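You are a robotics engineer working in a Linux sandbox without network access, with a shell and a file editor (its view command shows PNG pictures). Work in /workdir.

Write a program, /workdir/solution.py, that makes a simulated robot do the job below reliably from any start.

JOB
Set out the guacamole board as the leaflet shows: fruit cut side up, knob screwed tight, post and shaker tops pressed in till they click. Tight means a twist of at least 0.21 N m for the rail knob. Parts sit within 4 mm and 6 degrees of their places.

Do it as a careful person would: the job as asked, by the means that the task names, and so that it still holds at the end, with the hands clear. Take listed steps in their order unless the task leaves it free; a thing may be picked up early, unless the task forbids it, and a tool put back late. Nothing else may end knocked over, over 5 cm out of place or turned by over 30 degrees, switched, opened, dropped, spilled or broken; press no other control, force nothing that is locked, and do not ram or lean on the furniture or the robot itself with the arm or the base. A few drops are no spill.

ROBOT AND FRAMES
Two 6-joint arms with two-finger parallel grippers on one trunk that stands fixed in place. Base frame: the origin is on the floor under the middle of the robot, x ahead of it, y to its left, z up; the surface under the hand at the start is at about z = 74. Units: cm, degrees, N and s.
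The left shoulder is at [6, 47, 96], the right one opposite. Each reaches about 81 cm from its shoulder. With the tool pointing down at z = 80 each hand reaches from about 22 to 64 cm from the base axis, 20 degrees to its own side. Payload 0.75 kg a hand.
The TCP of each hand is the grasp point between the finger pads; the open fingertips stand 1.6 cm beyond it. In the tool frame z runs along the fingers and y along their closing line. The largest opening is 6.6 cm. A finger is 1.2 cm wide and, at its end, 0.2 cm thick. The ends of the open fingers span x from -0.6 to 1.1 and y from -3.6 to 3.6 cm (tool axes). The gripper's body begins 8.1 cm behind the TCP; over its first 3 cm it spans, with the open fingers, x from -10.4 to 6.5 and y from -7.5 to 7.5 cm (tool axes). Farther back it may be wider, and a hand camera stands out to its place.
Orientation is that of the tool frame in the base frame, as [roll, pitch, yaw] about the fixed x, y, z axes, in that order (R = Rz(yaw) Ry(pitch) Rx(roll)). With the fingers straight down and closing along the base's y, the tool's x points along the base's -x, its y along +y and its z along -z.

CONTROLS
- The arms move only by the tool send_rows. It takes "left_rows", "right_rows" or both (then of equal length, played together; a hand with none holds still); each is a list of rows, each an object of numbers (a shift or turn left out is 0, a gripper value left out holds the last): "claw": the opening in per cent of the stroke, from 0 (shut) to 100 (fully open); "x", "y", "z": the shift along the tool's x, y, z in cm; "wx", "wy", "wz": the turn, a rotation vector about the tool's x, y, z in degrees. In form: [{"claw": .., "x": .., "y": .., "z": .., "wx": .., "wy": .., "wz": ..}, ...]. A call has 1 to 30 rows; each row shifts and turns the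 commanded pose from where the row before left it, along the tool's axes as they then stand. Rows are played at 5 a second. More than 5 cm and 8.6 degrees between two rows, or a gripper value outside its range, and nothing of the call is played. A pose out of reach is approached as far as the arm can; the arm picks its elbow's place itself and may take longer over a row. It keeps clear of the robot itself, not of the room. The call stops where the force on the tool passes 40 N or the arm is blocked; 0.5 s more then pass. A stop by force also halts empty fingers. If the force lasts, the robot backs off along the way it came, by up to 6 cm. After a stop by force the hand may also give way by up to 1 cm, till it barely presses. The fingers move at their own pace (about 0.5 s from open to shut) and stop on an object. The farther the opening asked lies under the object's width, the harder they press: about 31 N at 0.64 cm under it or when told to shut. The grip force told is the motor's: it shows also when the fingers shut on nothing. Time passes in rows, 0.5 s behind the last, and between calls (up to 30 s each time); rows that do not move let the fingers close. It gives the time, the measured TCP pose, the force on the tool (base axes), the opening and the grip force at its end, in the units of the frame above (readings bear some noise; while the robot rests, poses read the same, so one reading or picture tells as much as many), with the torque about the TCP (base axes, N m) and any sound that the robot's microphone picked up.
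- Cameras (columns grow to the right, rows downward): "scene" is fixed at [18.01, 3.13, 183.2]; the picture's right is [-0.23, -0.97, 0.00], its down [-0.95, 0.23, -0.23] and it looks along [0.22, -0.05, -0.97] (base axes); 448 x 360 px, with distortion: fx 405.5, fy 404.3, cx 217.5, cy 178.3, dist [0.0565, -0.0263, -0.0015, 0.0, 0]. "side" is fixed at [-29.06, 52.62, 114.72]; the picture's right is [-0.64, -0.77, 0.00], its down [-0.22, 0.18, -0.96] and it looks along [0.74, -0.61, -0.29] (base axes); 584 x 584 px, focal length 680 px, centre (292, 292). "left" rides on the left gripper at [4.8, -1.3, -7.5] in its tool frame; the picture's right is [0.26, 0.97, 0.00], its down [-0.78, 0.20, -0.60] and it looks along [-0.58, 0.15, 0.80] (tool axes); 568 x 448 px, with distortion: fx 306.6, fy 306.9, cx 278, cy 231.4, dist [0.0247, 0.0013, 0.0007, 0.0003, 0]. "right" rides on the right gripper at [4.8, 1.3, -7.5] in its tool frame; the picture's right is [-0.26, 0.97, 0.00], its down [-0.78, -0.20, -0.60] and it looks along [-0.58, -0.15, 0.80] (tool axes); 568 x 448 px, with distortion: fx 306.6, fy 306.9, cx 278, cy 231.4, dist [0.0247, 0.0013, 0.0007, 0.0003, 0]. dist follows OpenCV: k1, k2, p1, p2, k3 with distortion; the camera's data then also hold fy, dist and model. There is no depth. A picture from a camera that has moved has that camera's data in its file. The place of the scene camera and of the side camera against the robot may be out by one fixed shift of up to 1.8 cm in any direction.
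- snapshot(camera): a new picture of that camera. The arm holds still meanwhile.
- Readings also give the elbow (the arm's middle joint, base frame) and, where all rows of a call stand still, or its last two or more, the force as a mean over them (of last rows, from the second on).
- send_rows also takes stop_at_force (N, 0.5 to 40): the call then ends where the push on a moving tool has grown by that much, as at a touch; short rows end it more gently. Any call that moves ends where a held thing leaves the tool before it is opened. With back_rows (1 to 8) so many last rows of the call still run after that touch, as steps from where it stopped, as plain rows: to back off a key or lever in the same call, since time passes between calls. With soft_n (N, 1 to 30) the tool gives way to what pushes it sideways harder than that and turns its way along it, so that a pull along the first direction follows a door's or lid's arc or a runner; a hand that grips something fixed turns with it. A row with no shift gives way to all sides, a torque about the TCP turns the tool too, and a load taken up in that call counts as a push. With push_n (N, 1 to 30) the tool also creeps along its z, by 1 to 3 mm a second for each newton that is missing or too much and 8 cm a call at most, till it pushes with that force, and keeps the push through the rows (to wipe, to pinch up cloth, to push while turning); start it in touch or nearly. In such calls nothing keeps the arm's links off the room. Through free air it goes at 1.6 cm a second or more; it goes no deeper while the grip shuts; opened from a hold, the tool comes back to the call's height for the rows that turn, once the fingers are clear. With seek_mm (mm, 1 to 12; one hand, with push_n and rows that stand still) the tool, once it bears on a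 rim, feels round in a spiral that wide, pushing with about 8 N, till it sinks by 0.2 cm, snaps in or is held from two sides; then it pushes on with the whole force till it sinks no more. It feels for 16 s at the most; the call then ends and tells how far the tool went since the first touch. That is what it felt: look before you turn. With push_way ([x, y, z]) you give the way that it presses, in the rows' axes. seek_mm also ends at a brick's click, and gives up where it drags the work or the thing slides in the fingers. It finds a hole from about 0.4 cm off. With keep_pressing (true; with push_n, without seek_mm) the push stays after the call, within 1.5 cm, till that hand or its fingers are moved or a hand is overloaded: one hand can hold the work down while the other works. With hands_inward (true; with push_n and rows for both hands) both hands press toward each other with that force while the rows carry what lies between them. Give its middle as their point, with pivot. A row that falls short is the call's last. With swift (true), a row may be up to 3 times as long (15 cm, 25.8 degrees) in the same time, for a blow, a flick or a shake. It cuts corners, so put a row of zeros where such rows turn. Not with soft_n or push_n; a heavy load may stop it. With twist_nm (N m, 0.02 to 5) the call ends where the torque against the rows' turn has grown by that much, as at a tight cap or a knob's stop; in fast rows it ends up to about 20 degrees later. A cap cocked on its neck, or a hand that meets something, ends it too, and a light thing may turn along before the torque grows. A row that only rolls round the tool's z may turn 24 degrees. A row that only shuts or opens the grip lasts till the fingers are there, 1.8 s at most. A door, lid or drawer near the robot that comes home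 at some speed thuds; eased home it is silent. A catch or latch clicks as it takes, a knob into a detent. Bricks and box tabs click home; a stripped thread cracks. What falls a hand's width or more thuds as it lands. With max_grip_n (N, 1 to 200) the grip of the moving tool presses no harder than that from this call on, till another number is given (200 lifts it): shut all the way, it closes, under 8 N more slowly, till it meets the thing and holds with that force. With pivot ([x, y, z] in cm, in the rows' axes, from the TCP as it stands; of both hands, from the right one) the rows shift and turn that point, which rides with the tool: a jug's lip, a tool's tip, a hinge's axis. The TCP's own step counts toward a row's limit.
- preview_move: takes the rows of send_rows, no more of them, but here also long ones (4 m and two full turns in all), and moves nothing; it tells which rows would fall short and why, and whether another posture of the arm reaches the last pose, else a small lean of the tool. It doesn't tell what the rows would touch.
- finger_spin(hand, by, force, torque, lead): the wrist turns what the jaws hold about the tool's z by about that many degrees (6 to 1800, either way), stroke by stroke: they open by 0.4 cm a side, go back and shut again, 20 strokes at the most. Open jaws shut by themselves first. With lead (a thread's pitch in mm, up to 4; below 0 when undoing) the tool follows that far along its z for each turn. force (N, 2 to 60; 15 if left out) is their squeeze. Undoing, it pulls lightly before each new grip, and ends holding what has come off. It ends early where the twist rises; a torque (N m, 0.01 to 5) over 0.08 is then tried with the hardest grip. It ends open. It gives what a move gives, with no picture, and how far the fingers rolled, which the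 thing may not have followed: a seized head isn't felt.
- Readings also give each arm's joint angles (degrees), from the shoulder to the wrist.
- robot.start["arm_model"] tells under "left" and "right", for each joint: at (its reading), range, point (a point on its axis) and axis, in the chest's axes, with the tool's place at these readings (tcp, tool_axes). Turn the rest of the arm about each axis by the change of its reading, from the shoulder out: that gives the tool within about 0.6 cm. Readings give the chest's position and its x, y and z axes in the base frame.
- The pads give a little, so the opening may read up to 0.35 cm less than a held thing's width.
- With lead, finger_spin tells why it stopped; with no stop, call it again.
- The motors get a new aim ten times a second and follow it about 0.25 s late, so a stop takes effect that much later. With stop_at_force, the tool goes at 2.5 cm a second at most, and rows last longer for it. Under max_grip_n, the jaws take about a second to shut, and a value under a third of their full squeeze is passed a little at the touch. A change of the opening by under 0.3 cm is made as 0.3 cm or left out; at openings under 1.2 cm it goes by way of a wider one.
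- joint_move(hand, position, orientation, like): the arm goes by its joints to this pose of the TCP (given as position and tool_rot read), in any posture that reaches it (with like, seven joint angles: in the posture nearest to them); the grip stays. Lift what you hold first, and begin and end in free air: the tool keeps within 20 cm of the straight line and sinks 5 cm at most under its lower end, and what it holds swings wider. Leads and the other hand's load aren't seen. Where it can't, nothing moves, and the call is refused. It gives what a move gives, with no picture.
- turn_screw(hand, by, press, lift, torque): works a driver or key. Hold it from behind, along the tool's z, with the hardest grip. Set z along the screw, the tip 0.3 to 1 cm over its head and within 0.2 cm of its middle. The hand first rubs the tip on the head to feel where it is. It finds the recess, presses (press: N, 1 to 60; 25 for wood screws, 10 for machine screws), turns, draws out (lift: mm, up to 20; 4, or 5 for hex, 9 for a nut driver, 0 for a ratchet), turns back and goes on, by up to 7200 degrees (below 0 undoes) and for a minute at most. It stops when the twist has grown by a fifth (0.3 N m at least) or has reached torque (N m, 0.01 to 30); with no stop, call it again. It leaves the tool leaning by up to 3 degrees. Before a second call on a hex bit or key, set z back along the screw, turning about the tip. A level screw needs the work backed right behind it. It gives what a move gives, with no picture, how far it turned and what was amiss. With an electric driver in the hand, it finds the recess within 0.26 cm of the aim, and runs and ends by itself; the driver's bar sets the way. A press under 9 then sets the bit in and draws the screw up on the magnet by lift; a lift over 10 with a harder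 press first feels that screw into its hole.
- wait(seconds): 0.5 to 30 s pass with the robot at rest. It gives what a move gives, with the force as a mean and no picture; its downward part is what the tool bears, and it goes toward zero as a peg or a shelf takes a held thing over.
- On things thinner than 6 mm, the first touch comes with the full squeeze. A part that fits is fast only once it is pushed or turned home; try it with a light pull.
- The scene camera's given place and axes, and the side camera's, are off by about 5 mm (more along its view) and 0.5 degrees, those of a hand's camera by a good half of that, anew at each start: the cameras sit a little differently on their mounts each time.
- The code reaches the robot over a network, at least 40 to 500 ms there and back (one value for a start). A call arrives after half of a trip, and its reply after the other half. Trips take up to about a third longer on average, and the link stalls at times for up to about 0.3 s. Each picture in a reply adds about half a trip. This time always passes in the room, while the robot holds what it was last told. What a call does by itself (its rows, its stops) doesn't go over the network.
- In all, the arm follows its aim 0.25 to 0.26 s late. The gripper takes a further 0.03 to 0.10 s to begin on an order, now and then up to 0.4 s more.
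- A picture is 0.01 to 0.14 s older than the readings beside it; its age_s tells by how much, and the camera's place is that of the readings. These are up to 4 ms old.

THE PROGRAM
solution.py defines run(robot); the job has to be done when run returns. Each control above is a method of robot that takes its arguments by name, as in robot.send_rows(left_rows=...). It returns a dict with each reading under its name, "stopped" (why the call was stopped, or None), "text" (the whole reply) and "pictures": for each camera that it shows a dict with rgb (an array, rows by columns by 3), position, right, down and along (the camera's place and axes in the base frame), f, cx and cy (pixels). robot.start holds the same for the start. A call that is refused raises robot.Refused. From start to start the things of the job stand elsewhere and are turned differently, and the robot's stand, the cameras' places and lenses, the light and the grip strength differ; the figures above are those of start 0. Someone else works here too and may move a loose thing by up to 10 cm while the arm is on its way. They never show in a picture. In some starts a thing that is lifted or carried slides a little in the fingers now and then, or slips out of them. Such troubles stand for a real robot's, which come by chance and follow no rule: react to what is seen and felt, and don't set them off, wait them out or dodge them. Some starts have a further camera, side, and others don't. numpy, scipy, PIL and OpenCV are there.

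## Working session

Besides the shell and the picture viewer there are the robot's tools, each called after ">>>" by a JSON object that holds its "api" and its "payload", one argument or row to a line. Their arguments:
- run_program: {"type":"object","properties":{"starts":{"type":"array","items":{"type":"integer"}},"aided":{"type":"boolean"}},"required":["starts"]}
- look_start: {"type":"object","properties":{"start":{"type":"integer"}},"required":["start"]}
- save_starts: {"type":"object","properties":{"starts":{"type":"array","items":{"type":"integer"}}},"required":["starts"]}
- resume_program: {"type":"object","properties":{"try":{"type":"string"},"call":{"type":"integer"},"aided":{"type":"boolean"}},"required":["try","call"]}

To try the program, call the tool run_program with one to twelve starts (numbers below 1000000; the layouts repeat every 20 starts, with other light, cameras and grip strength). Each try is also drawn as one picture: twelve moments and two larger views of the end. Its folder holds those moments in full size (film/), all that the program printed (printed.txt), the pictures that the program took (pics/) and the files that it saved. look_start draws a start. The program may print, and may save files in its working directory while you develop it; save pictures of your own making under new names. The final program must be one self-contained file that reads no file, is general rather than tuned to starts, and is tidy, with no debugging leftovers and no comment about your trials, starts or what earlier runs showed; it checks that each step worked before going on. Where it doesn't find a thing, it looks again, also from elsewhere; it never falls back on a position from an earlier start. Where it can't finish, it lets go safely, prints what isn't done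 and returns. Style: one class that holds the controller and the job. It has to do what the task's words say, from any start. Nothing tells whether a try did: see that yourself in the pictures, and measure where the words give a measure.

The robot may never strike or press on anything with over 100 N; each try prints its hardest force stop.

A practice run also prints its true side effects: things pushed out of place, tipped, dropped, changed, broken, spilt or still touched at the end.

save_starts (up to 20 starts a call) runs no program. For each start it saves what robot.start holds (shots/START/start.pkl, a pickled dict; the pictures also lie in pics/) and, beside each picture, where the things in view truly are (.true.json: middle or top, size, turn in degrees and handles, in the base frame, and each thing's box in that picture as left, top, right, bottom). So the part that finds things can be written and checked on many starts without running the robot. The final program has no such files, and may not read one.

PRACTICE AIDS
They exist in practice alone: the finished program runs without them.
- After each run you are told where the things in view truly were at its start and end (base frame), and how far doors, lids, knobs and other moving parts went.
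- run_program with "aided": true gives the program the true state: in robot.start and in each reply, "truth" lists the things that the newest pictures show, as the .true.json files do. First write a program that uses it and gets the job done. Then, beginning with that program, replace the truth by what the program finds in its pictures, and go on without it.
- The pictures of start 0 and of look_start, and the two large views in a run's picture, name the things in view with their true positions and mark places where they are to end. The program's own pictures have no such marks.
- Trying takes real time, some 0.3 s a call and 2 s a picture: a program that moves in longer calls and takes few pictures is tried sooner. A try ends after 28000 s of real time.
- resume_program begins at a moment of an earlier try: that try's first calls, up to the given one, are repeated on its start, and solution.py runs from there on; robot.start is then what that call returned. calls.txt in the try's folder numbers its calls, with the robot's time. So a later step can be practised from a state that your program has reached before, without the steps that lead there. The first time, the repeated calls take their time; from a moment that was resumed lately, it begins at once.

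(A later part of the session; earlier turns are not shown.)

```bash
cd /workdir && cat src/d_ctl.py
```

```text
# ---------------------------------------------------------------- the controller and the job

STIFFNESS = np.array([4.1, 4.1, 4.2, 1.5, 2., .6])     # N m for each degree that a joint is held back
SAG = np.array([0, .165, .15, .1, .1, 0])              # degrees for each N m of weight
STICK = np.array([.27, .15, .2, .12, .15, .3])         # degrees that a joint trails by friction,
STICK_BY_LOAD = np.array([0, .09, .08, 0, 0, 0])       # and as much more for each N m of weight
LOWEST_ANGLES, HIGHEST_ANGLES = (-120, -130, 20, -150, 10, -168), (120, -10, 150, 150, 115, 168)
# Some points of the hand that must stay ahead of the robot's body or above it.
KNUCKLES, BODY_FRONT, BODY_TOP = np.array([(5, 0, -16.8), (0, 8, -10), (0, -8, -10), (-8, 0, -10)]), 16.3, 95.
# Expected errors of an arm's readings: joint zeros, joint give, shift of the base, twist of the hand.
ARM_SLACK = np.r_[1., 1., 1.5, 3.5, 3., 3., [.08] * 4, [.5] * 3, [.05] * 3, [.25] * 3]
# Where each hand looks from at first: its place in the board's frame (y to its own side), yaw and lean.
VIEWPOINTS = ((-18, 10, 16, -25, 0), (-10, 18, 14, -65, 10), (-24, 27, 18, 0, 0), (-20, 39, 18, -10, 0),
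              (-6, 38, 18, -25, 5), (-4, 27, 17, 10, 15), (-4, 16, 16, 15, 20))
CELL, MAP_CORNER = .2, np.array([0., -70.])
MARGINS, MARGIN_COSTS = (.2, .6, 1., 1.8), np.array([30., 3., 1., .4])
LEG_COST, NEVER = 5., 1e3
SNUG, TIGHT = .13, .3                                   # N m against the knob's turn


class Job:
    """Holds what is known of the arms and the parts, and works through the leaflet's steps."""

    def __init__(self, robot):
        self.robot = robot
        self.reading, self.stopped = robot.start, None
        self.things = [Record(name=name, shape=shape, paint=paint, pose=None, lost_at=None, place=None, done=False,
                              clicked=False, bad_grips=[], bad_sightings=[]) for name, shape, paint in THINGS]
        self.steps = []
        for name, base, at, entries in STEPS:
            thing = next(thing for thing in self.things if thing.name == name and thing.place is None)
            thing.place, thing.entries = level(at), entries
            thing.base = next((other for other in self.steps if other.name == base), None)
            self.steps.append(thing)
        self.post, self.rail, self.knob = self.steps[:3]
        self.catch = self.post                              # the part whose catch would be heard just now
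        self.scene_pose = self.scene_colours = self.rail_home = None
        self.errors = np.zeros(3 + 2 * len(ARM_SLACK))      # the board's x, y and yaw, then both arms' errors
        self.doubt = np.diag(np.r_[2., 2., 1., ARM_SLACK, ARM_SLACK]**2)
        self.left, self.right = self.arms = [
            Record(side=side, sign=sign, share=slice(3 + k * len(ARM_SLACK), 3 + (k + 1) * len(ARM_SLACK)),
                   told_mount=inv(self.read_pose(side)) @ make_view(robot.start['pictures'][side], side).told,
                   mount=CAMERA_MOUNT[side], command=None, heading=np.zeros(6), trail=np.zeros((2, 6)),
                   held=None, grip=None, pinch=0., origin=None, trim=np.zeros(6), trim_at=np.zeros(3),
                   read=self.read_pose(side))
            for k, (side, sign) in enumerate((('left', 1), ('right', -1)))]

    # ------------------------------------------------------------ where the hands truly are

    def read_pose(self, side):
        turn = Rotation.from_euler('xyz', self.reading[side + '_tool_rot'], degrees=True).as_matrix()
        return pose_of(self.reading[side + '_position'], turn)

    def width(self, arm):
        return self.reading[arm.side + '_width']

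    def board(self, errors=None):
        x, y, yaw = (self.errors if errors is None else errors)[:3]
        return level((x, y, TABLE + THICKNESS), yaw)

    @staticmethod
    def weight(arm, joints):
        return weight_torques(arm.side, joints, arm.held.shape.mass if arm.held else 0.)

    def modelled(self, arm, read, errors):
        """The tool's true pose that a reading stands for, given the arms' errors."""
        own, joints = errors[arm.share], joints_of(arm.side, read)
        joints = joints + own[:6] + np.r_[0, own[6:10], 0] * self.weight(arm, joints)
        return shifted(chain(arm.side, joints)[0], own[10:13]) @ twist(own[13:])

    @staticmethod
    def trim(arm, pose):
        """What the last picture showed beyond the model; it fades with the distance from there."""
        return twist(arm.trim * np.exp(-(norm(pose[:3, 3] - arm.trim_at) / 8)**2), pose[:3, 3])

    def tool(self, arm):
        pose = self.modelled(arm, arm.read, self.errors)
        return self.trim(arm, pose) @ pose

    def joints_for(self, arm, pose):
        """The joint readings at which the tool truly has this pose."""
        own = self.errors[arm.share]
        joints = joints_of(arm.side, shifted(inv(self.trim(arm, pose)) @ pose @ inv(twist(own[13:])), -own[10:13]))
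        joints = joints - own[:6]
        return joints - np.r_[0, own[6:10], 0] * self.weight(arm, joints)

    def leeway(self, arm, poses):
        """Degrees left to the nearest joint limit or stretched joint; below zero a pose is ruled out."""
        joints = joints_of(arm.side, poses) - self.errors[arm.share][:6]
        x, _, z = np.moveaxis(poses[..., :3, :3] @ KNUCKLES.T + poses[..., :3, 3:], -2, 0)
        return np.minimum(np.minimum(joints - LOWEST_ANGLES, HIGHEST_ANGLES - joints).min(-1),
                          4 * np.maximum(x - BODY_FRONT, z - BODY_TOP).min(-1))

    def shift_board(self, errors):
        """Takes new errors, and moves what stands on the board along with it."""
        for thing in self.known():
            if self.ground(thing.pose[:3, 3]) == TABLE + THICKNESS:
                thing.pose = self.board(errors) @ inv(self.board()) @ thing.pose
        self.errors = errors

    def learn_errors(self, arm, tool, firmness):
        """A Kalman update of the board's place and the arms' errors from a tool pose seen against the board."""
        seen, errors = inv(self.board()) @ tool, self.errors
        noise = 4 * inv(firmness + 1e-4 * np.eye(6)) + np.diag([.04] * 3 + [.1] * 3)**2

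        def miss(guess):
            return difference(self.board(guess) @ seen, self.modelled(arm, arm.read, guess))

        for _ in range(2):
            now, slopes = miss(errors), np.zeros((6, len(errors)))
            for k in np.r_[:3, arm.share]:
                slopes[:, k] = (now - miss(errors + .01 * np.eye(len(errors))[k])) / .01
            gain = self.doubt @ slopes.T @ inv(slopes @ self.doubt @ slopes.T + noise)
            errors = self.errors + gain @ (now + slopes @ (errors - self.errors))
        self.shift_board(errors)
        self.doubt = self.doubt - gain @ slopes @ self.doubt
        arm.trim = np.diag([.04] * 3 + [.1] * 3)**2 @ inv(noise) @ miss(errors)
        arm.trim_at = tool[:3, 3]

    # ------------------------------------------------------------ moving

    def ask(self, control, **arguments):
        """Calls one of the robot's controls, and heeds a catch that is heard to take or to let go."""
        try:
            reply = getattr(self.robot, control)(**arguments)
        except self.robot.Refused as refusal:
            raise InterruptedError(f'the robot refused a call: {refusal}') from refusal
        for sound in re.findall('snap|pop', str(reply.get('heard'))):
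            self.catch.clicked = sound == 'snap'
        return reply

    def call(self, control, **arguments):
        self.reading = self.ask(control, **arguments)
        for arm in self.arms:
            arm.read = self.read_pose(arm.side)
            if arm.held:
                arm.held.pose = self.tool(arm) @ arm.grip
        return self.reading

    def check_hold(self, arm):
        if arm.held and self.width(arm) < min(.5 * arm.pinch, 1):
            thing, arm.held = arm.held, None
            self.lose(thing)
            raise InterruptedError(f'the {thing.name} slipped out of the fingers')

    def lead(self, arm, joints, heading):
        """How far each joint's command must lie from its aim, against weight and, when heading on, friction."""
        weight = self.weight(arm, joints)
        learnt = arm.trail[0] * (1 - heading) / 2 + arm.trail[1] * (1 + heading) / 2
        return heading * (STICK + STICK_BY_LOAD * abs(weight)) - SAG * weight + learnt

    def rest(self, arm):
        """Sets a known command under which the arm stays where it is."""
        joints = joints_of(arm.side, arm.read)
        arm.heading = np.zeros(6)
        command = chain(arm.side, joints + self.lead(arm, joints, arm.heading))[0]
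        self.call('joint_move', hand=arm.side, position=command[:3, 3].tolist(),
                  orientation=Rotation.from_matrix(command[:3, :3]).as_euler('xyz', degrees=True).tolist(),
                  like=list(self.reading[arm.side + '_joint angles']))
        arm.command = command

    def send(self, arm, commands, widths=None, **options):
        """Plays commanded poses (and openings) as rows. False if the robot stopped them."""
        rows = []
        for k, command in enumerate(commands):
            change = difference(command, arm.command)
            count = int(max(norm(change[:3]) / 4.9, norm(change[3:]) / 8.4)) + 1
            for _ in range(count):
                step = inv(arm.command) @ twist(change / count, arm.command[:3, 3]) @ arm.command
                values = np.round(np.r_[step[:3, 3], rotvec(step)], 2)
                rows.append(dict(zip(('x', 'y', 'z', 'wx', 'wy', 'wz'), values.tolist())))
                if widths is not None:
                    rows[-1]['claw'] = float(np.clip(100 * widths[min(k, len(widths) - 1)] / STROKE, 0, 100))
                arm.command = arm.command @ pose_of(values[:3], values[3:])
        for first in range(0, len(rows), 30):
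            reply = self.call('send_rows', **{arm.side + '_rows': rows[first:first + 30]}, **options)
            self.stopped = reply['stopped'] or 'out of reach' in reply['text']
            if self.stopped:
                note('STOPPED', self.reading['stopped'])  #DBG
                self.rest(arm)
            self.check_hold(arm)
            if self.stopped:
                return False
        return True

    def follow(self, arm, path, width=None, **options):
        """Takes the tool through true poses, one a row, with each joint led through its friction."""
        start = joints_of(arm.side, arm.read)
        aims = np.array([start] + [self.joints_for(arm, pose) for pose in path])
        beyond = joints_of(arm.side, arm.command) - start - self.lead(arm, start, arm.heading)
        commands, turned_at, farthest = [], start, start
        for aim in aims[1:]:
            turning = (abs(aim - farthest) > .05) & ((aim - farthest) * arm.heading <= 0)
            turned_at = np.where(turning, farthest, turned_at)
            arm.heading = np.where(turning, np.sign(aim - farthest), arm.heading)
            farthest = np.where((aim - farthest) * arm.heading > 0, aim, farthest)
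            beyond = np.where(turning, 0, np.clip(beyond, -.5, .5))
            lead = self.lead(arm, aim, arm.heading) + beyond * np.exp(-abs(aim - start).max() / 10)
            commands.append(chain(arm.side, aim + lead)[0])
        if not self.send(arm, commands, None if width is None else [width], **options):
            return False
        miss = aims[-1] - joints_of(arm.side, arm.read)
        trace_move(arm, aims[-1], aims[-1] - turned_at, lead + miss, self.weight(arm, aims[-1]), miss, aims[-1] - aims[-2])  #DBG
        if abs(miss).max() < 1.5:
            for joint in np.flatnonzero(abs(aims[-1] - turned_at) > 1):
                arm.trail[int(arm.heading[joint] > 0), joint] += .25 * np.clip(miss[joint], -.4, .4)
        return True

    @staticmethod
    def line(start, *goals, pace=3.5):
        """Poses along straight lines through the goals, about pace cm apart and closer at both ends."""
        stops = [start, *goals]
        changes = [difference(goal, pose) for pose, goal in zip(stops, goals)]
        marks = np.cumsum([0] + [max(norm(c[:3]) / pace, norm(c[3:]) / min(7.5, 4 * pace), 1e-6) for c in changes])
        count = int(np.ceil(marks[-1] + min(1.4, marks[-1])))
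        speeds = np.minimum(1, np.minimum((np.arange(count) + 1) / 2, (np.arange(count)[::-1] + .8) / 2.5))
        path = []
        for mark in np.cumsum(speeds) / speeds.sum() * marks[-1]:
            leg = min(np.searchsorted(marks, mark) - 1, len(changes) - 1)
            share = (mark - marks[leg]) / (marks[leg + 1] - marks[leg])
            path.append(twist(share * changes[leg], stops[leg][:3, 3]) @ stops[leg])
        return path

    def move(self, arm, *goals, pace=3.5, **options):
        return self.follow(arm, self.line(self.tool(arm), *goals, pace=pace), **options)

    def steer(self, arm, point, shift):
        """The tool pose that has a point of the tool shifted while the wrist's joints stay as they are."""
        joints, place = joints_of(arm.side, arm.read), carry(self.tool(arm), point)
        _, axes, places = chain(arm.side, joints)
        joints[:3] += np.linalg.solve(np.radians(np.cross(axes[:3], place - places[:3])).T, shift)
        pose = self.modelled(arm, chain(arm.side, joints)[0], self.errors)
        return self.trim(arm, pose) @ pose

    def settle(self, arm, point, target, within):
        """Nudges waist and elbow till the shoulder alone would lower a point of the tool onto the target."""
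        extra = np.zeros(6)
        for _ in range(6):
            joints = joints_of(arm.side, arm.read)
            _, axes, places = chain(arm.side, joints)
            place = carry(self.tool(arm), point)
            slopes = np.radians(np.cross(axes[:3], place - places[:3]))
            step = np.linalg.solve(slopes.T, target - place)
            miss = step * norm(np.cross(slopes, unit(slopes[1])), axis=1)
            note('   settle', miss[::2], place[2] - target[2])  #DBG
            if norm(miss) < within:
                return
            step = np.r_[step.clip(-2, 2) * (abs(miss) > .6 * within), 0, 0, 0]
            aim, arm.heading = joints + step, np.zeros(6)
            extra *= extra * step > 0
            nudged, eased = aim + self.lead(arm, aim, np.sign(step)) + extra, aim + self.lead(arm, aim, arm.heading)
            self.send(arm, [chain(arm.side, command)[0] for command in ((nudged + eased) / 2, nudged, nudged, eased)])
            extra += .6 * (aim - joints_of(arm.side, arm.read))

    def lower(self, arm, point, height):
        """Lowers a point of the tool to a height by the shoulder alone, since the other joints then stay put."""
        joints, place = joints_of(arm.side, arm.read), carry(self.tool(arm), point)
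        turn = np.degrees(max(place[2] - height, 0) / norm((place - SHOULDER[arm.side])[:2]))
        arm.heading = np.eye(6)[1]
        first = joints + self.lead(arm, joints, arm.heading)
        self.send(arm, [chain(arm.side, first + angle * arm.heading)[0]
                        for angle in np.linspace(0, turn, 3 + int(turn / .6))])

    def press(self, arm, force):
        """Presses straight down for a moment, each joint's command lying as far ahead as its share asks."""
        joints = joints_of(arm.side, arm.read)
        push = joint_torques(arm.side, joints, -force * UP) / STIFFNESS
        joints = joints + self.lead(arm, joints, np.zeros(6))
        if self.send(arm, [chain(arm.side, joints + share * push)[0] for share in (.2, .4, .6, .8, .9, 1, 1)]):
            note('   pressed', force, self.reading[arm.side + '_contact_force'], joints_of(arm.side, arm.read) - joints + self.lead(arm, joints, np.zeros(6)))  #DBG
            self.rest(arm)

    # ------------------------------------------------------------ looking

    def find_mount(self, arm, view):
        """Finds where the hand's camera sits, from the open fingers' edges in its picture."""
        points, ways = finger_edges(self.width(arm))
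        view.pose = CAMERA_MOUNT[arm.side]
        shifts = grid(span(.7, .06), span(.7, .06), span(1.2, .12)) @ view.pose[:3, :3].T
        best = shifts[sweep(view, cv2.GaussianBlur(view.field, (0, 0), 1.5), points, ways, shifts).argmax()]
        found = fit(lambda pose, _: (carry(pose, points), ways), pose_of(best), [(view, view.free)],
                    [.3] * 3 + [.2] * 3, view.pose[:3, 3])
        note('mount', arm.side, found.quality, found.pose[:3, 3])  #DBG
        if found.quality > .7:
            arm.mount = inv(found.pose) @ view.pose
        return found.quality > .7

    def mask_for(self, view):
        """The pixels in which no known part hides the board."""
        mask = view.free.copy()
        for thing in self.known():
            if thing.shape not in (TRAY, LEAFLET):
                blot(mask, view, carry(thing.pose, thing.shape.corners), 3 if view.near else 1)
        return mask

    def fit_board(self, view, centre, starts, slack, windows):
        """Fits the board, with the rail once that is fast on it, to a picture."""
        mask = self.mask_for(view)

        def edges_of(pose, eye):
            points, ways = outline(BOARD, pose, eye)
            at = pixels(view, points)
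            shown = sample(mask, at, cv2.INTER_NEAREST) == sample(view.free, at, cv2.INTER_NEAREST)
            moved = pose @ inv(self.board())
            return np.vstack([points[shown], carry(moved, more)]), np.vstack([ways[shown], more_ways @ moved[:3, :3].T])

        more = more_ways = np.zeros((0, 3))
        if self.knob.done:
            more, more_ways = self.edges(self.rail, self.rail.pose, view.pose[:3, 3])
        return max((fit(edges_of, start, [(view, view.free)], slack, centre, windows) for start in starts),
                   key=lambda found: found.support)

    def board_guesses(self, view, poses, shifts, blur):
        """The few best matches of the board among some poses, each tried at many shifts."""
        field = cv2.GaussianBlur(view.field * self.mask_for(view)[..., None], (0, 0), blur)
        ranked = []
        for pose in poses:
            points, ways = outline(BOARD, pose, view.pose[:3, 3])
            scores = sweep(view, field, points[::3], ways[::3], shifts)
            ranked.append((scores.max(), shifted(pose, shifts[scores.argmax()])))
        return [pose for _, pose in sorted(ranked, key=lambda entry: -entry[0])[:4]]

    def find_board(self, view):
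        """Finds the board anywhere on the table in a picture from a fixed camera."""
        poses = [level((50, 0, TABLE + THICKNESS), yaw) for yaw in span(40, 2)]
        guesses = self.board_guesses(view, poses, grid(span(20, .4), span(30, .4), [0]), 1)
        found = self.fit_board(view, guesses[0][:3, 3], guesses, [1, 1, 1.5, .3, .3, 2], (3, 3, 2, 2))
        note('board', found.quality, found.seen, found.pose[:3, 3], yaw_of(found.pose))  #DBG
        return found.pose if found.quality > .35 else None

    def find_grip(self, arm, view):
        """Measures how the held thing lies in the fingers."""
        def edges_of(grip, eye):
            points, ways = self.edges(thing, tool @ grip, carry(tool, eye))
            return carry(inv(tool), points), ways @ tool[:3, :3]

        def fitted(grip):
            found = fit(edges_of, grip, [(view, view.free)], [.2, .06, .2, 2, 6, 2], centre, (12, 9, 6, 4, 3, 2, 2))
            moved = found.pose @ inv(arm.grip)
            found.merit = found.quality - norm(np.r_[(carry(moved, centre) - centre) * (.06, .2, .06),
                                                     rotvec(moved) * (.006, .002, .006)])
            return found

        thing, tool, centre, view.pose = arm.held, self.tool(arm), FINGERTIP - .5 * UP, arm.mount
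        best = fitted(arm.grip)
        for x, z, turn in sorted(grid(span(.5, .5), span(.5, .5), span(24, 12)), key=lambda g: norm(g / (1, 1, 20)))[1:]:
            if best.merit < .68:
                best = max(best, fitted(twist(np.r_[x, 0, z, 0, turn, 0], centre) @ arm.grip), key=lambda f: f.merit)
        note('   grip', best.quality, best.seen, difference(best.pose, arm.grip))  #DBG
        grip = fitted(best.pose).pose if best.merit > .33 else arm.grip
        view.pose = tool @ arm.mount
        thing.pose = self.turned_right(thing, view, tool @ grip, tool @ arm.grip)
        arm.grip = inv(tool) @ thing.pose

    def hand_view(self, arm, picture):
        """A hand camera's picture with its true pose, checked against the board wherever that shows."""
        view = make_view(picture, arm.side)
        arm.read, arm.trim = view.told @ inv(arm.told_mount), np.zeros(6)
        view.pose = arm.mount
        for finger in finger_cuts(self.width(arm)):
            for cut in range(len(finger) - 1):
                blot(view.free, view, finger[cut:cut + 2].reshape(-1, 3), 4)
        tool = self.tool(arm)
        if arm.held:
            self.find_grip(arm, view)
        view.pose, view.anchored, centre = tool @ arm.mount, False, tool[:3, 3]
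        unsure = np.diag(self.doubt)[arm.share][3:6].sum() > 2
        slack = [1.] * 3 + [3.] * 3 if unsure else [.15] * 3 + [.4] * 3
        found = self.fit_board(view, centre, [self.board()], slack, (8, 5, 3, 2, 2))
        if found.seen > .2 and (unsure or found.quality < .55):
            turns = grid(*[span(6, 3) if unsure else span(1.5, 1.5)] * 3)
            poses = [twist(np.r_[0, 0, 0, turn], centre) @ self.board() for turn in turns]
            shifts = grid(span(3.5, .25), span(3.5, .25), [0]) if unsure else grid(*[span(1.5, .15)] * 2, span(.4, .4))
            other = self.fit_board(view, centre, self.board_guesses(view, poses, shifts, 2.5), [1.] * 3 + [3.] * 3,
                                   (12, 9, 7, 5, 4, 3, 2, 2))
            if other.quality > .55 and other.support > 1.1 * found.support:
                found = other
                self.doubt[:3, :3] += np.diag([.3, .3, .5])**2
        if found.quality > .55 and found.support > (100 if unsure else 40 if found.quality < .8 else 20):
            view.anchored = True
            note('   innov', difference(self.board() @ inv(found.pose) @ tool, tool))  #DBG
            self.learn_errors(arm, self.board() @ inv(found.pose) @ tool, found.firmness)
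            view.pose = self.tool(arm) @ arm.mount
            if arm.held:
                arm.held.pose = self.tool(arm) @ arm.grip
        view.arm, view.read, view.board = arm, arm.read, self.board()
        note('  view', arm.side, view.anchored, 'q', found.quality, 'seen', found.seen, 'sup', found.support, unsure)  #DBG
        trace_view(self, view, picture, arm)  #DBG
        return view

    def look(self, arm):
        return self.hand_view(arm, self.ask('snapshot', camera=arm.side)['pictures'][arm.side])
```

```bash
cd /workdir && cat src/c_vis.py src/e_see.py
```

```text
# ---------------------------------------------------------------- pictures

COLOUR_MIX = np.float32([[1 / 3, 1 / 3, 1 / 3], [1.2, -1.2, 0], [.4, .4, -.8]]).T


def make_view(picture, camera):
    """A picture without distortion, as lightness and two hues, with its field of edge directions."""
    lens = np.array([[picture['f'], 0, picture['cx']], [0, picture.get('fy', picture['f']), picture['cy']], [0, 0, 1.]])
    rows, columns = picture['rgb'].shape[:2]
    maps = cv2.initUndistortRectifyMap(lens, np.array(picture.get('dist', np.zeros(5)), float), None, lens,
                                       (columns, rows), cv2.CV_32FC1)
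    rgb = cv2.remap(cv2.GaussianBlur(np.float32(picture['rgb']), (0, 0), .8), *maps, cv2.INTER_CUBIC,
                    borderMode=cv2.BORDER_REPLICATE)
    rgb = np.maximum(rgb, 0) + 12
    colour = np.log(rgb) @ COLOUR_MIX
    colour[..., 0] -= np.percentile(colour[::8, ::8, 0], 65 if camera in SHOULDER else 50)
    across, down = cv2.Sobel(colour, -1, 1, 0, scale=1 / 8), cv2.Sobel(colour, -1, 0, 1, scale=1 / 8)
    xx, yy, xy = (across**2).sum(2), (down**2).sum(2), (across * down).sum(2)
    left, _, right = np.linalg.svd(np.array([picture['right'], picture['down'], picture['along']]).T)
    pose = pose_of(picture['position'], left @ right)
    free = (np.minimum(*maps) > 3) & (maps[0] < columns - 4) & (maps[1] < rows - 4)
    return Record(lens=lens, pose=pose, told=pose, rgb=rgb, colour=colour, free=np.uint8(free), near=camera in SHOULDER,
                  field=np.dstack([xx - yy, 2 * xy]) / (xx + yy + .035**2)[..., None])


def likeness(colours, paint):
    """How well colours agree with a paint (0 to 1); hues that are stronger than a strong one count less."""
    if paint is None:
        return np.ones(colours.shape[:-1], np.float32)
    off = (colours - np.float32(paint)) / np.float32((.45, .16, .16))
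    stronger = (off * paint > 0) & (np.abs(paint) > (9, .28, .28))
    return np.exp(-.5 * (np.where(stronger, .3 * off, off)**2).sum(-1))


def rays(view, points):
    return (points - view.pose[:3, 3]) @ view.pose[:3, :3] @ view.lens.T


def pixels(view, points):
    ray = rays(view, points)
    return ray[..., :2] / np.maximum(ray[..., 2:], .05)


def sample(image, at, method=cv2.INTER_LINEAR):
    """An image's values at a list or a table of pixels; zero outside the image."""
    if not at.size:
        return np.zeros(at.shape[:-1] + image.shape[2:], image.dtype)
    table = np.float32(np.clip(at, -9, 9999)).reshape(len(at), -1, 2)
    return cv2.remap(image, table, None, method).reshape(at.shape[:-1] + image.shape[2:])


def trace(view, points, ways):
    """Pixels of edge points, and the edges' normals in the picture."""
    at = pixels(view, points)
    return at, unit(pixels(view, points + .01 * ways) - at) @ np.array([[0, 1], [-1, 0]])


def doubled(normals):
    return np.float32(np.c_[normals[:, 0]**2 - normals[:, 1]**2, 2 * normals.prod(1)])


def blot(mask, view, points, margin=3):
    """Takes the convex hull of points out of a mask."""
    if rays(view, points)[:, 2].max() > 1:
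        hull = cv2.convexHull(np.int32(np.round(np.clip(pixels(view, points), -20000, 20000))))
        cv2.fillConvexPoly(mask, hull, 0)
        cv2.polylines(mask, [hull], True, 0, 2 * margin)


def swept(view, image, points, shifts):
    """An image's values at points for each of many shifts: shift, point, channel."""
    ray = np.float32(rays(view, points)).T
    step = np.float32(shifts @ view.pose[:3, :3] @ view.lens.T).T[..., None]
    depth = np.maximum(ray[2] + step[2], 1)
    return cv2.remap(image, (ray[0] + step[0]) / depth, (ray[1] + step[1]) / depth, cv2.INTER_NEAREST)


def sweep(view, field, points, ways, shifts):
    """How well edges match the picture's, on average over their points, for each of many shifts."""
    if not len(points):
        return np.zeros(len(shifts))
    wanted = doubled(trace(view, points, ways)[1]).ravel() / len(points)
    return swept(view, field, points, shifts).reshape(len(shifts), -1) @ wanted


def grid(*axes):
    return np.stack(np.meshgrid(*axes, indexing='ij'), -1).reshape(-1, len(axes))


def span(half, step):
    count = int(round(half / step))
    return np.arange(-count, count + 1) * step


def nearest_edges(view, at, normals, window):
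    """The offset of the likeliest edge along each normal, and how distinct that edge is (0 to 1)."""
    steps = np.arange(-window - 1, window + 1.01, .5)
    across = at[:, None] + steps[:, None] * normals[:, None]
    colours = sample(view.rgb, across, cv2.INTER_CUBIC)
    colours = colours / (colours.mean(1, keepdims=True) + 1) @ COLOUR_MIX
    slope = norm(colours[:, 2:] - colours[:, :-2], axis=2)
    aligned = (unit(sample(view.field, across[:, 2:-2])) * doubled(normals)[:, None]).sum(2)
    aligned = np.clip((aligned - .35) / .4, 0, 1)
    steps, before, here, after = steps[2:-2], slope[:, :-2], slope[:, 1:-1], slope[:, 2:]
    merit = (here >= before) * (here > after) * aligned * here / (here + .08) * np.exp(-.8 * (steps / window)**2)
    best = np.arange(len(at)), merit.argmax(1)
    before, here, after, found = before[best], here[best], after[best], merit[best] > 0
    offsets = steps[best[1]] + .25 * (before - after) / np.minimum(before - 2 * here + after, -1e-9)
    return np.where(found, offsets, 0), found * aligned[best] * here**2 / (here**2 + .03**2)


def fit(edges_of, pose, sights, slack, centre, windows=(6, 4, 3, 2, 2)):
    """Moves a pose till its edges lie on those in the pictures.

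    sights are (view, mask) pairs, and slack is the expected error of the pose as a twist about centre.
    """
    change, prior = np.zeros(6), np.diag(1 / np.square(slack))
    for window in windows:
        now, parts, total = twist(change, centre) @ pose, [], 0
        for view, mask in sights:
            points, ways = edges_of(now, view.pose[:3, 3])
            at, normals = trace(view, points, ways)
            seen = sample(mask, at, cv2.INTER_NEAREST) > 0
            total += len(seen)
            points, at, normals = points[seen], at[seen], normals[seen]
            pull = np.c_[normals, -(normals * at).sum(1)] @ view.lens @ view.pose[:3, :3].T / rays(view, points)[:, 2:]
            parts.append(np.c_[pull, np.radians(np.cross(points - centre - change[:3], pull)),
                               np.transpose(nearest_edges(view, at, normals, window))])
        table = np.vstack(parts)
        slopes, offsets, distinct, step = table[:, :6], table[:, 6], table[:, 7], np.zeros(6)
        for scale in (.8, .6, .45, .45, .45):
            weighted = slopes.T * distinct / (1 + ((offsets - slopes @ step) / (scale * window + .4))**2)**2
            step = np.linalg.solve(weighted @ slopes + prior, weighted @ offsets - prior @ change)
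        change += step
    support = (distinct * np.exp(-((offsets - slopes @ step) / 1.6)**4)).sum()
    return Record(pose=twist(change, centre) @ pose, change=change, firmness=weighted @ slopes, support=support,
                  quality=support / (len(table) + 2), seen=len(table) * len(sights) / (total + 1))


    # ------------------------------------------------------------ finding the parts

    def known(self, *but):
        return [thing for thing in self.things if thing.pose is not None and thing not in but]

    @staticmethod
    def lose(thing):
        thing.lost_at, thing.pose = thing.pose[:3, 3], None

    def bodies(self, *but):
        """Shape and pose of all that stands on the table."""
        return [(BOARD, self.board())] + [(thing.shape, thing.pose) for thing in self.known(*but)]

    def ground(self, place):
        """The height of the board, tray or table under a place."""
        for shape, pose in self.bodies():
            if shape in (BOARD, TRAY) and (abs(carry(inv(pose), place)[:2]) < shape.corners[:, :2].max(0)).all():
                return TABLE + (THICKNESS if shape is BOARD else TRAY_FLOOR)
        return TABLE

    def unhidden(self, thing, points, eye):
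        """Which points of a thing no other thing hides from the eye."""
        shown = np.ones(len(points), bool)
        if len(points):
            beams = points[:, None] + unit(eye - points)[:, None] * np.geomspace(.15, 16, 22)[:, None]
            for shape, pose in self.bodies(thing):
                local = carry(inv(pose), beams)
                inside = ((local > shape.corners.min(0)) & (local < shape.corners.max(0))).all(2)
                if shape is not TRAY and inside.any():
                    inside[inside] = distance(shape, local[inside]) < 0
                    shown &= ~inside.any(1)
        return shown

    def edges(self, thing, pose, eye):
        points, ways = outline(thing.shape, pose, eye)
        shown = self.unhidden(thing, points, eye)
        return points[shown], ways[shown]

    def measure(self, thing, views, pose, slack, windows=(6, 4, 3, 2, 2)):
        """Fits a thing's model to pictures from a rough pose; its merit tells how well edges and colour agree."""
        found = fit(lambda now, eye: self.edges(thing, now, eye), pose, [(view, view.free) for view in views],
                    slack, middle_of(thing.shape, pose), windows)
        core, likes = carry(found.pose, thing.shape.core), [.5]
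        for view in views:
            at = pixels(view, core[self.unhidden(thing, core, view.pose[:3, 3])])
            at = at[sample(view.free, at, cv2.INTER_NEAREST) > 0]
            likes.extend(likeness(sample(view.colour, at), thing.paint))
        found.like = np.mean(likes)  #DBG
        found.merit = found.quality * min(1, np.mean(likes) / .4) * found.support / (found.support + 4)
        return found

    def candidates(self, thing, views, tiles, poses, count=3):
        """The best matches of a thing, standing in one of the poses, round some places on the table."""
        shape, ranked = thing.shape, []
        shifts = grid(*[span(3, .3) if thing.paint else span(6, .4)] * 2, [0])
        likes = [likeness(view.colour, thing.paint) * view.free for view in views]
        fields = [cv2.GaussianBlur(view.field * view.free[..., None], (0, 0), 2 if view.near else .7) for view in views]
        for tile in tiles:
            tile = np.r_[tile[:2], TABLE if shape in (TRAY, LEAFLET) else self.ground(tile)]
            sights, colour, weight = [], 0, .2
            for view, like, field in zip(views, likes, fields):
                core = carry(poses[0], shape.core) + tile
                if rays(view, tile)[2] > 4 and (not view.near or norm(view.pose[:3, 3] - tile) < 50):
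                    share = swept(view, view.free, core, shifts).mean(1)
                    if share.any():
                        sights.append((view, field))
                        colour, weight = colour + swept(view, like, core, shifts).mean(1), weight + share
            colour = np.minimum(1, colour / weight / .5) * self.vacant(thing, tile + shifts)
            for pose in poses if colour.max() > .45 else ():
                pose, score = shifted(pose, tile), 0
                for view, field in sights:
                    points, ways = outline(shape, pose, view.pose[:3, 3])
                    some = slice(None, None, 1 + len(points) // 70)
                    score = score + sweep(view, field, points[some], ways[some], shifts)
                score = score / (weight + .8) * colour
                ranked.append((score.max(), shifted(pose, shifts[score.argmax()])))
        best = []
        for _, pose in sorted(ranked, key=lambda entry: -entry[0]):
            if len(best) < count and all(norm(difference(pose, other) / (1, 1, 1, 25, 25, 25)) > 1 for other in best):
                best.append(pose)
        return best

    def vacant(self, thing, places):
        """Which places no other known thing of the same kind or size takes up."""
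        free = np.ones(len(places), bool)
        for sighting in thing.bad_sightings[-3:]:
            free &= norm(places[:, :2] - sighting[:2], axis=1) > 1.2
        for other in self.known(thing):
            if other.shape is thing.shape or (thing.paint and other.paint and other.shape is not MORTAR):
                apart = norm(places[:, :2] - middle_of(other.shape, other.pose)[:2], axis=1)
                free &= apart > .5 * (thing.shape.radius + other.shape.radius)
        return free

    def search(self, thing, views, around=None, reach=15):
        """Looks for a thing in pictures, all over the table or around a place. True if it is found."""
        step = 5.4 if thing.paint else 11
        if around is None:
            tiles = grid(span(28, step), span(55, step), [0]) + self.board()[:3, 3]
        else:
            tiles = grid(span(reach, step), span(reach, step), [0]) + around
        found = []
        for fallen in (False, True):
            for pose in self.candidates(thing, views, tiles, stances(thing.shape, fallen), 6 if fallen else 3):
                close = [view for view in views if not view.near or norm(view.pose[:3, 3] - pose[:3, 3]) < 50]
                tilt = .3 if thing.paint is None else 8 if fallen else 3
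                found.append(self.measure(thing, close, pose, [.4, .4, .25, tilt, tilt, 8]))
                found[-1].merit -= .05 * fallen
            found.sort(key=lambda entry: -entry.merit)
            if found and found[0].merit > .5:
                break
        self.last = found  #DBG
        note('search', thing.name, [(round(float(f.merit), 2), round(float(f.like), 2)) for f in found[:3]], found and found[0].pose[:3, 3])  #DBG
        if not found or found[0].merit < .35:
            return False
        thing.pose = levelled(found[0].pose)
        return True

    def feet_scores(self, mortar, view, pose, turns):
        """How well the mortar's feet match a picture, for each of some turns about its axis."""
        field, scores = cv2.GaussianBlur(view.field * view.free[..., None], (0, 0), 1.2), []
        for turn in turns:
            points, ways = self.edges(mortar, pose @ level((0, 0, 0), turn), view.pose[:3, 3])
            low = carry(inv(pose), points)[:, 2] < 1.15
            scores.append((sweep(view, field, points[low], ways[low], np.zeros((1, 3)))[0] - .1) * low.sum())
        return np.array(scores)

    def turned_right(self, thing, view, pose, before):
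        """A newly fitted pose. The mortar's bowl tells nothing of its turn, which is taken from its feet or kept."""
        if thing.shape is not MORTAR:
            return pose
        pose, turns = pose @ level((0, 0, 0), -yaw_of(inv(before) @ pose)), span(15, 1)
        scores = np.convolve(self.feet_scores(thing, view, pose, turns), (.25, .5, .25), 'same') - .03 * abs(turns)
        note('   feet', turns[scores.argmax()], scores.max())  #DBG
        return pose @ level((0, 0, 0), turns[scores.argmax()] * (scores.max() > 1.2))

    def refind(self, thing, views):
        """Measures a thing anew in close pictures, upright unless it clearly leans. True if it is still about there."""
        if not views:
            return False
        shifts, scores = grid(span(1.5, .15), span(1.5, .15), span(.4, .4)), 0
        for view in views:
            points, ways = self.edges(thing, thing.pose, view.pose[:3, 3])
            field = cv2.GaussianBlur(view.field * view.free[..., None], (0, 0), 3)
            scores = scores + sweep(view, field, points, ways, shifts)
        shifts, found = [np.zeros(3), shifts[np.argmax(scores)]], []
        if thing is self.rail and not self.sits(thing):     # its holes look alike
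            shifts += [shifts[1] + along * thing.pose[:3, 1] for along in (-9.4, -6.2, 6.2, 9.4)]
        for shift, (pose, tilt) in product(shifts, ((levelled(thing.pose), .3), (thing.pose, 5))):
            one = self.measure(thing, views, shifted(pose, shift), [.4, .4, .15, tilt, tilt, 4], (12, 9, 6, 4, 3, 2, 2))
            if tilt < 1:
                one.pose = levelled(one.pose)
            one.merit = (one.quality * one.support / (one.support + 4) - .01 * tilt
                         - min(.08, norm((one.pose - thing.pose)[:3, 3] * (.03, .03, .1))))
            found.append(one)
        best = max(found, key=lambda entry: entry.merit)
        note('  refind', thing.name, np.array([f.merit for f in found]), difference(best.pose, thing.pose), 'like', best.like)  #DBG
        if best.merit > .36:
            thing.pose = self.turned_right(thing, views[-1], best.pose, thing.pose)
            trace_things(self, views[-1])  #DBG
        return best.merit > .36

    def park(self, arm):
        goal = tool_pose((12, 22 * arm.sign, 98), -50 * arm.sign)
        if norm(difference(goal, self.tool(arm))[:3]) > 5:
            self.travel(arm, goal, STROKE)

    def view_at(self, arm, pose):
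        """A list with the picture from a pose of the hand; it is empty if the hand can't get there."""
        with suppress(InterruptedError):
            self.travel(arm, pose, STROKE)
            return [self.look(arm)]
        return []

    def view_from(self, arm, place, yaw, lean):
        """A picture with the hand at a place, leaning more where the reach asks for it."""
        for extra in range(0, 40, 5):
            if self.leeway(arm, tool_pose(place, yaw, lean + extra)) > 5:
                return self.view_at(arm, tool_pose(place, yaw, lean + extra))
        return []

    def look_round(self, thing, place, elevation, away, count):
        """Pictures of a place from about that elevation, from sides where a hand has room and the sight is free."""
        arm = min(self.arms, key=lambda arm: norm(place - SHOULDER[arm.side]))
        tools = np.array([tool_pose((0, 0, 0), yaw, 53 - elevation + extra)
                          for yaw in range(0, 360, 10) for extra in (-8, 0, 8, 16, 24, 32)])
        tools[:, :3, 3] = place - tools[:, :3, :3] @ carry(arm.mount, away * unit(np.array([0, -.15, 1])))
        eyes = (tools @ arm.mount)[:, :3, 3]
        sides, leeway = unit(eyes - place), self.leeway(arm, tools)
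        room = -self.intrusion(self.relief(), tools, hand_points(STROKE))[:, -1]
        costs = (np.exp(-leeway.clip(0) / 5) + 4 * abs(np.arcsin(sides[:, 2]) - np.radians(elevation))
                 + abs(joints_of(arm.side, tools) - joints_of(arm.side, self.tool(arm))).max(1) / 150
                 + NEVER * ((leeway < 1) | (room < 1.3)))
        around = place + np.c_[circle(2, count=6), [.3] * 6]
        for k in np.flatnonzero(costs < NEVER):
            costs[k] -= 3 * self.unhidden(thing, around, eyes[k]).mean()
        views = []
        self.park(self.arms[arm is self.left])
        for _ in range(count + 2):
            best = costs.argmin()
            if len(views) == count or costs[best] > NEVER / 2:
                break
            views += self.view_at(arm, tools[best])
            costs += 3 * np.exp(-(norm(sides - sides[best], axis=1) / .6)**2)
        return views

    def find_feet(self, mortar):
        """Finds how the mortar is turned; its feet only show from low down."""
        turns, scores = np.arange(-60, 60, 2), 0
        for view in self.look_round(mortar, carry(mortar.pose, UP), 20, 21, 2):
            if self.refind(mortar, [view]):
                unturned = mortar.pose @ level((0, 0, 0), -yaw_of(mortar.pose))
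                scores = scores + self.feet_scores(mortar, view, unturned, turns)
                mortar.pose = unturned @ level((0, 0, 0), turns[scores.argmax()])
                note('feet', turns[scores.argmax()], scores[::3].round())  #DBG
                trace_things(self, view)  #DBG
        if np.isscalar(scores):
            self.lose(mortar)

    def scene_view(self):
        """A picture from the fixed camera, with the hands out of its way."""
        for arm in self.arms:
            self.park(arm)
        picture = self.ask('snapshot', camera='scene')['pictures']['scene']
        view = make_view(picture, 'scene')
        if self.scene_pose is not None:
            view.pose = self.scene_pose
        trace_view(self, view, picture, None)  #DBG
        return view

    def glance(self):
        """Sees from above whether the board or a waiting part has been moved, and finds it anew if so."""
        view = self.scene_view()
        found = self.fit_board(view, self.board()[:3, 3], [self.board()], [.5, .5, .01, .01, .01, 2], (3, 3, 2, 2))
        note('glance board', found.quality, found.change)  #DBG
        board = found.pose if found.quality > .35 else self.find_board(view)
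        if board is not None and norm(difference(board, self.board())[[0, 1, 5]] / (.8, .8, 2.5)) > 1:
            self.shift_board(np.r_[board[:2, 3], yaw_of(board), self.errors[3:]])
            self.doubt[:3, :3] += np.diag([.5, .5, 1.])**2
        changes, self.scene_colours = norm(view.colour - self.scene_colours, axis=2), view.colour
        note('glance', [(t.name, round(float(x), 2)) for t in self.known() if not t.done and t.place is not None and (x := sample(changes, pixels(view, carry(t.pose, t.shape.points))).mean()) > .06])  #DBG
        for thing in self.steps:
            if thing.pose is not None and not thing.done:
                if sample(changes, pixels(view, carry(thing.pose, thing.shape.points))).mean() > .13:
                    self.inspect(thing)
                    if thing.pose is None:
                        self.hunt(thing)

    def overview(self, shift=(0, 0, 0), turn=0):
        """Pictures of the whole table from both hands, from their viewpoints shifted and turned."""
        views = []
        for arm in self.arms[::-1]:
            self.park(self.arms[arm is self.left])
            for *place, yaw, lean in VIEWPOINTS:
                place = carry(self.board(), np.add(place, shift) * (1, arm.sign, 1))
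                views += self.view_from(arm, place, (yaw + turn) * arm.sign, lean)
        for view in views:
            if view.anchored:
                view.pose = self.board() @ inv(view.board) @ view.pose
            else:
                view.pose = self.modelled(view.arm, view.read, self.errors) @ view.arm.mount
        return views

    def hunt(self, thing):
        """Looks again for a thing, from ever more sides: round its last place, then all over. True if it is found."""
        if thing.lost_at is not None:
            place = np.r_[thing.lost_at[:2], self.ground(thing.lost_at) + 2]
            if self.search(thing, self.look_round(thing, place, 55, 30, 3) + [self.scene_view()], place, 16):
                return True
        for shift, turn in (((5, 0, -2), 25), ((2, 6, 0), -25)):
            if self.search(thing, self.overview(shift, turn) + [self.scene_view()]):
                return True
            thing.bad_sightings.clear()
        return False

    def survey(self):
        """Finds the board, gauges both arms against it, and finds the parts."""
        for arm in self.arms:
            self.find_mount(arm, make_view(self.robot.start['pictures'][arm.side], arm.side))
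            self.rest(arm)
        scene = self.scene_view()
        board = self.find_board(scene)
        self.errors[:3] = *board[:2, 3], yaw_of(board)
        views = self.overview() + [scene]
        self.scene_pose = scene.pose = self.board() @ inv(board) @ scene.pose
        for thing in self.things:
            self.search(thing, views)
        scene.entry.update(pose=scene.pose, board=self.board()); trace_things(self, scene)  #DBG
        self.scene_colours, self.rail_home = scene.colour, self.rail.pose
```

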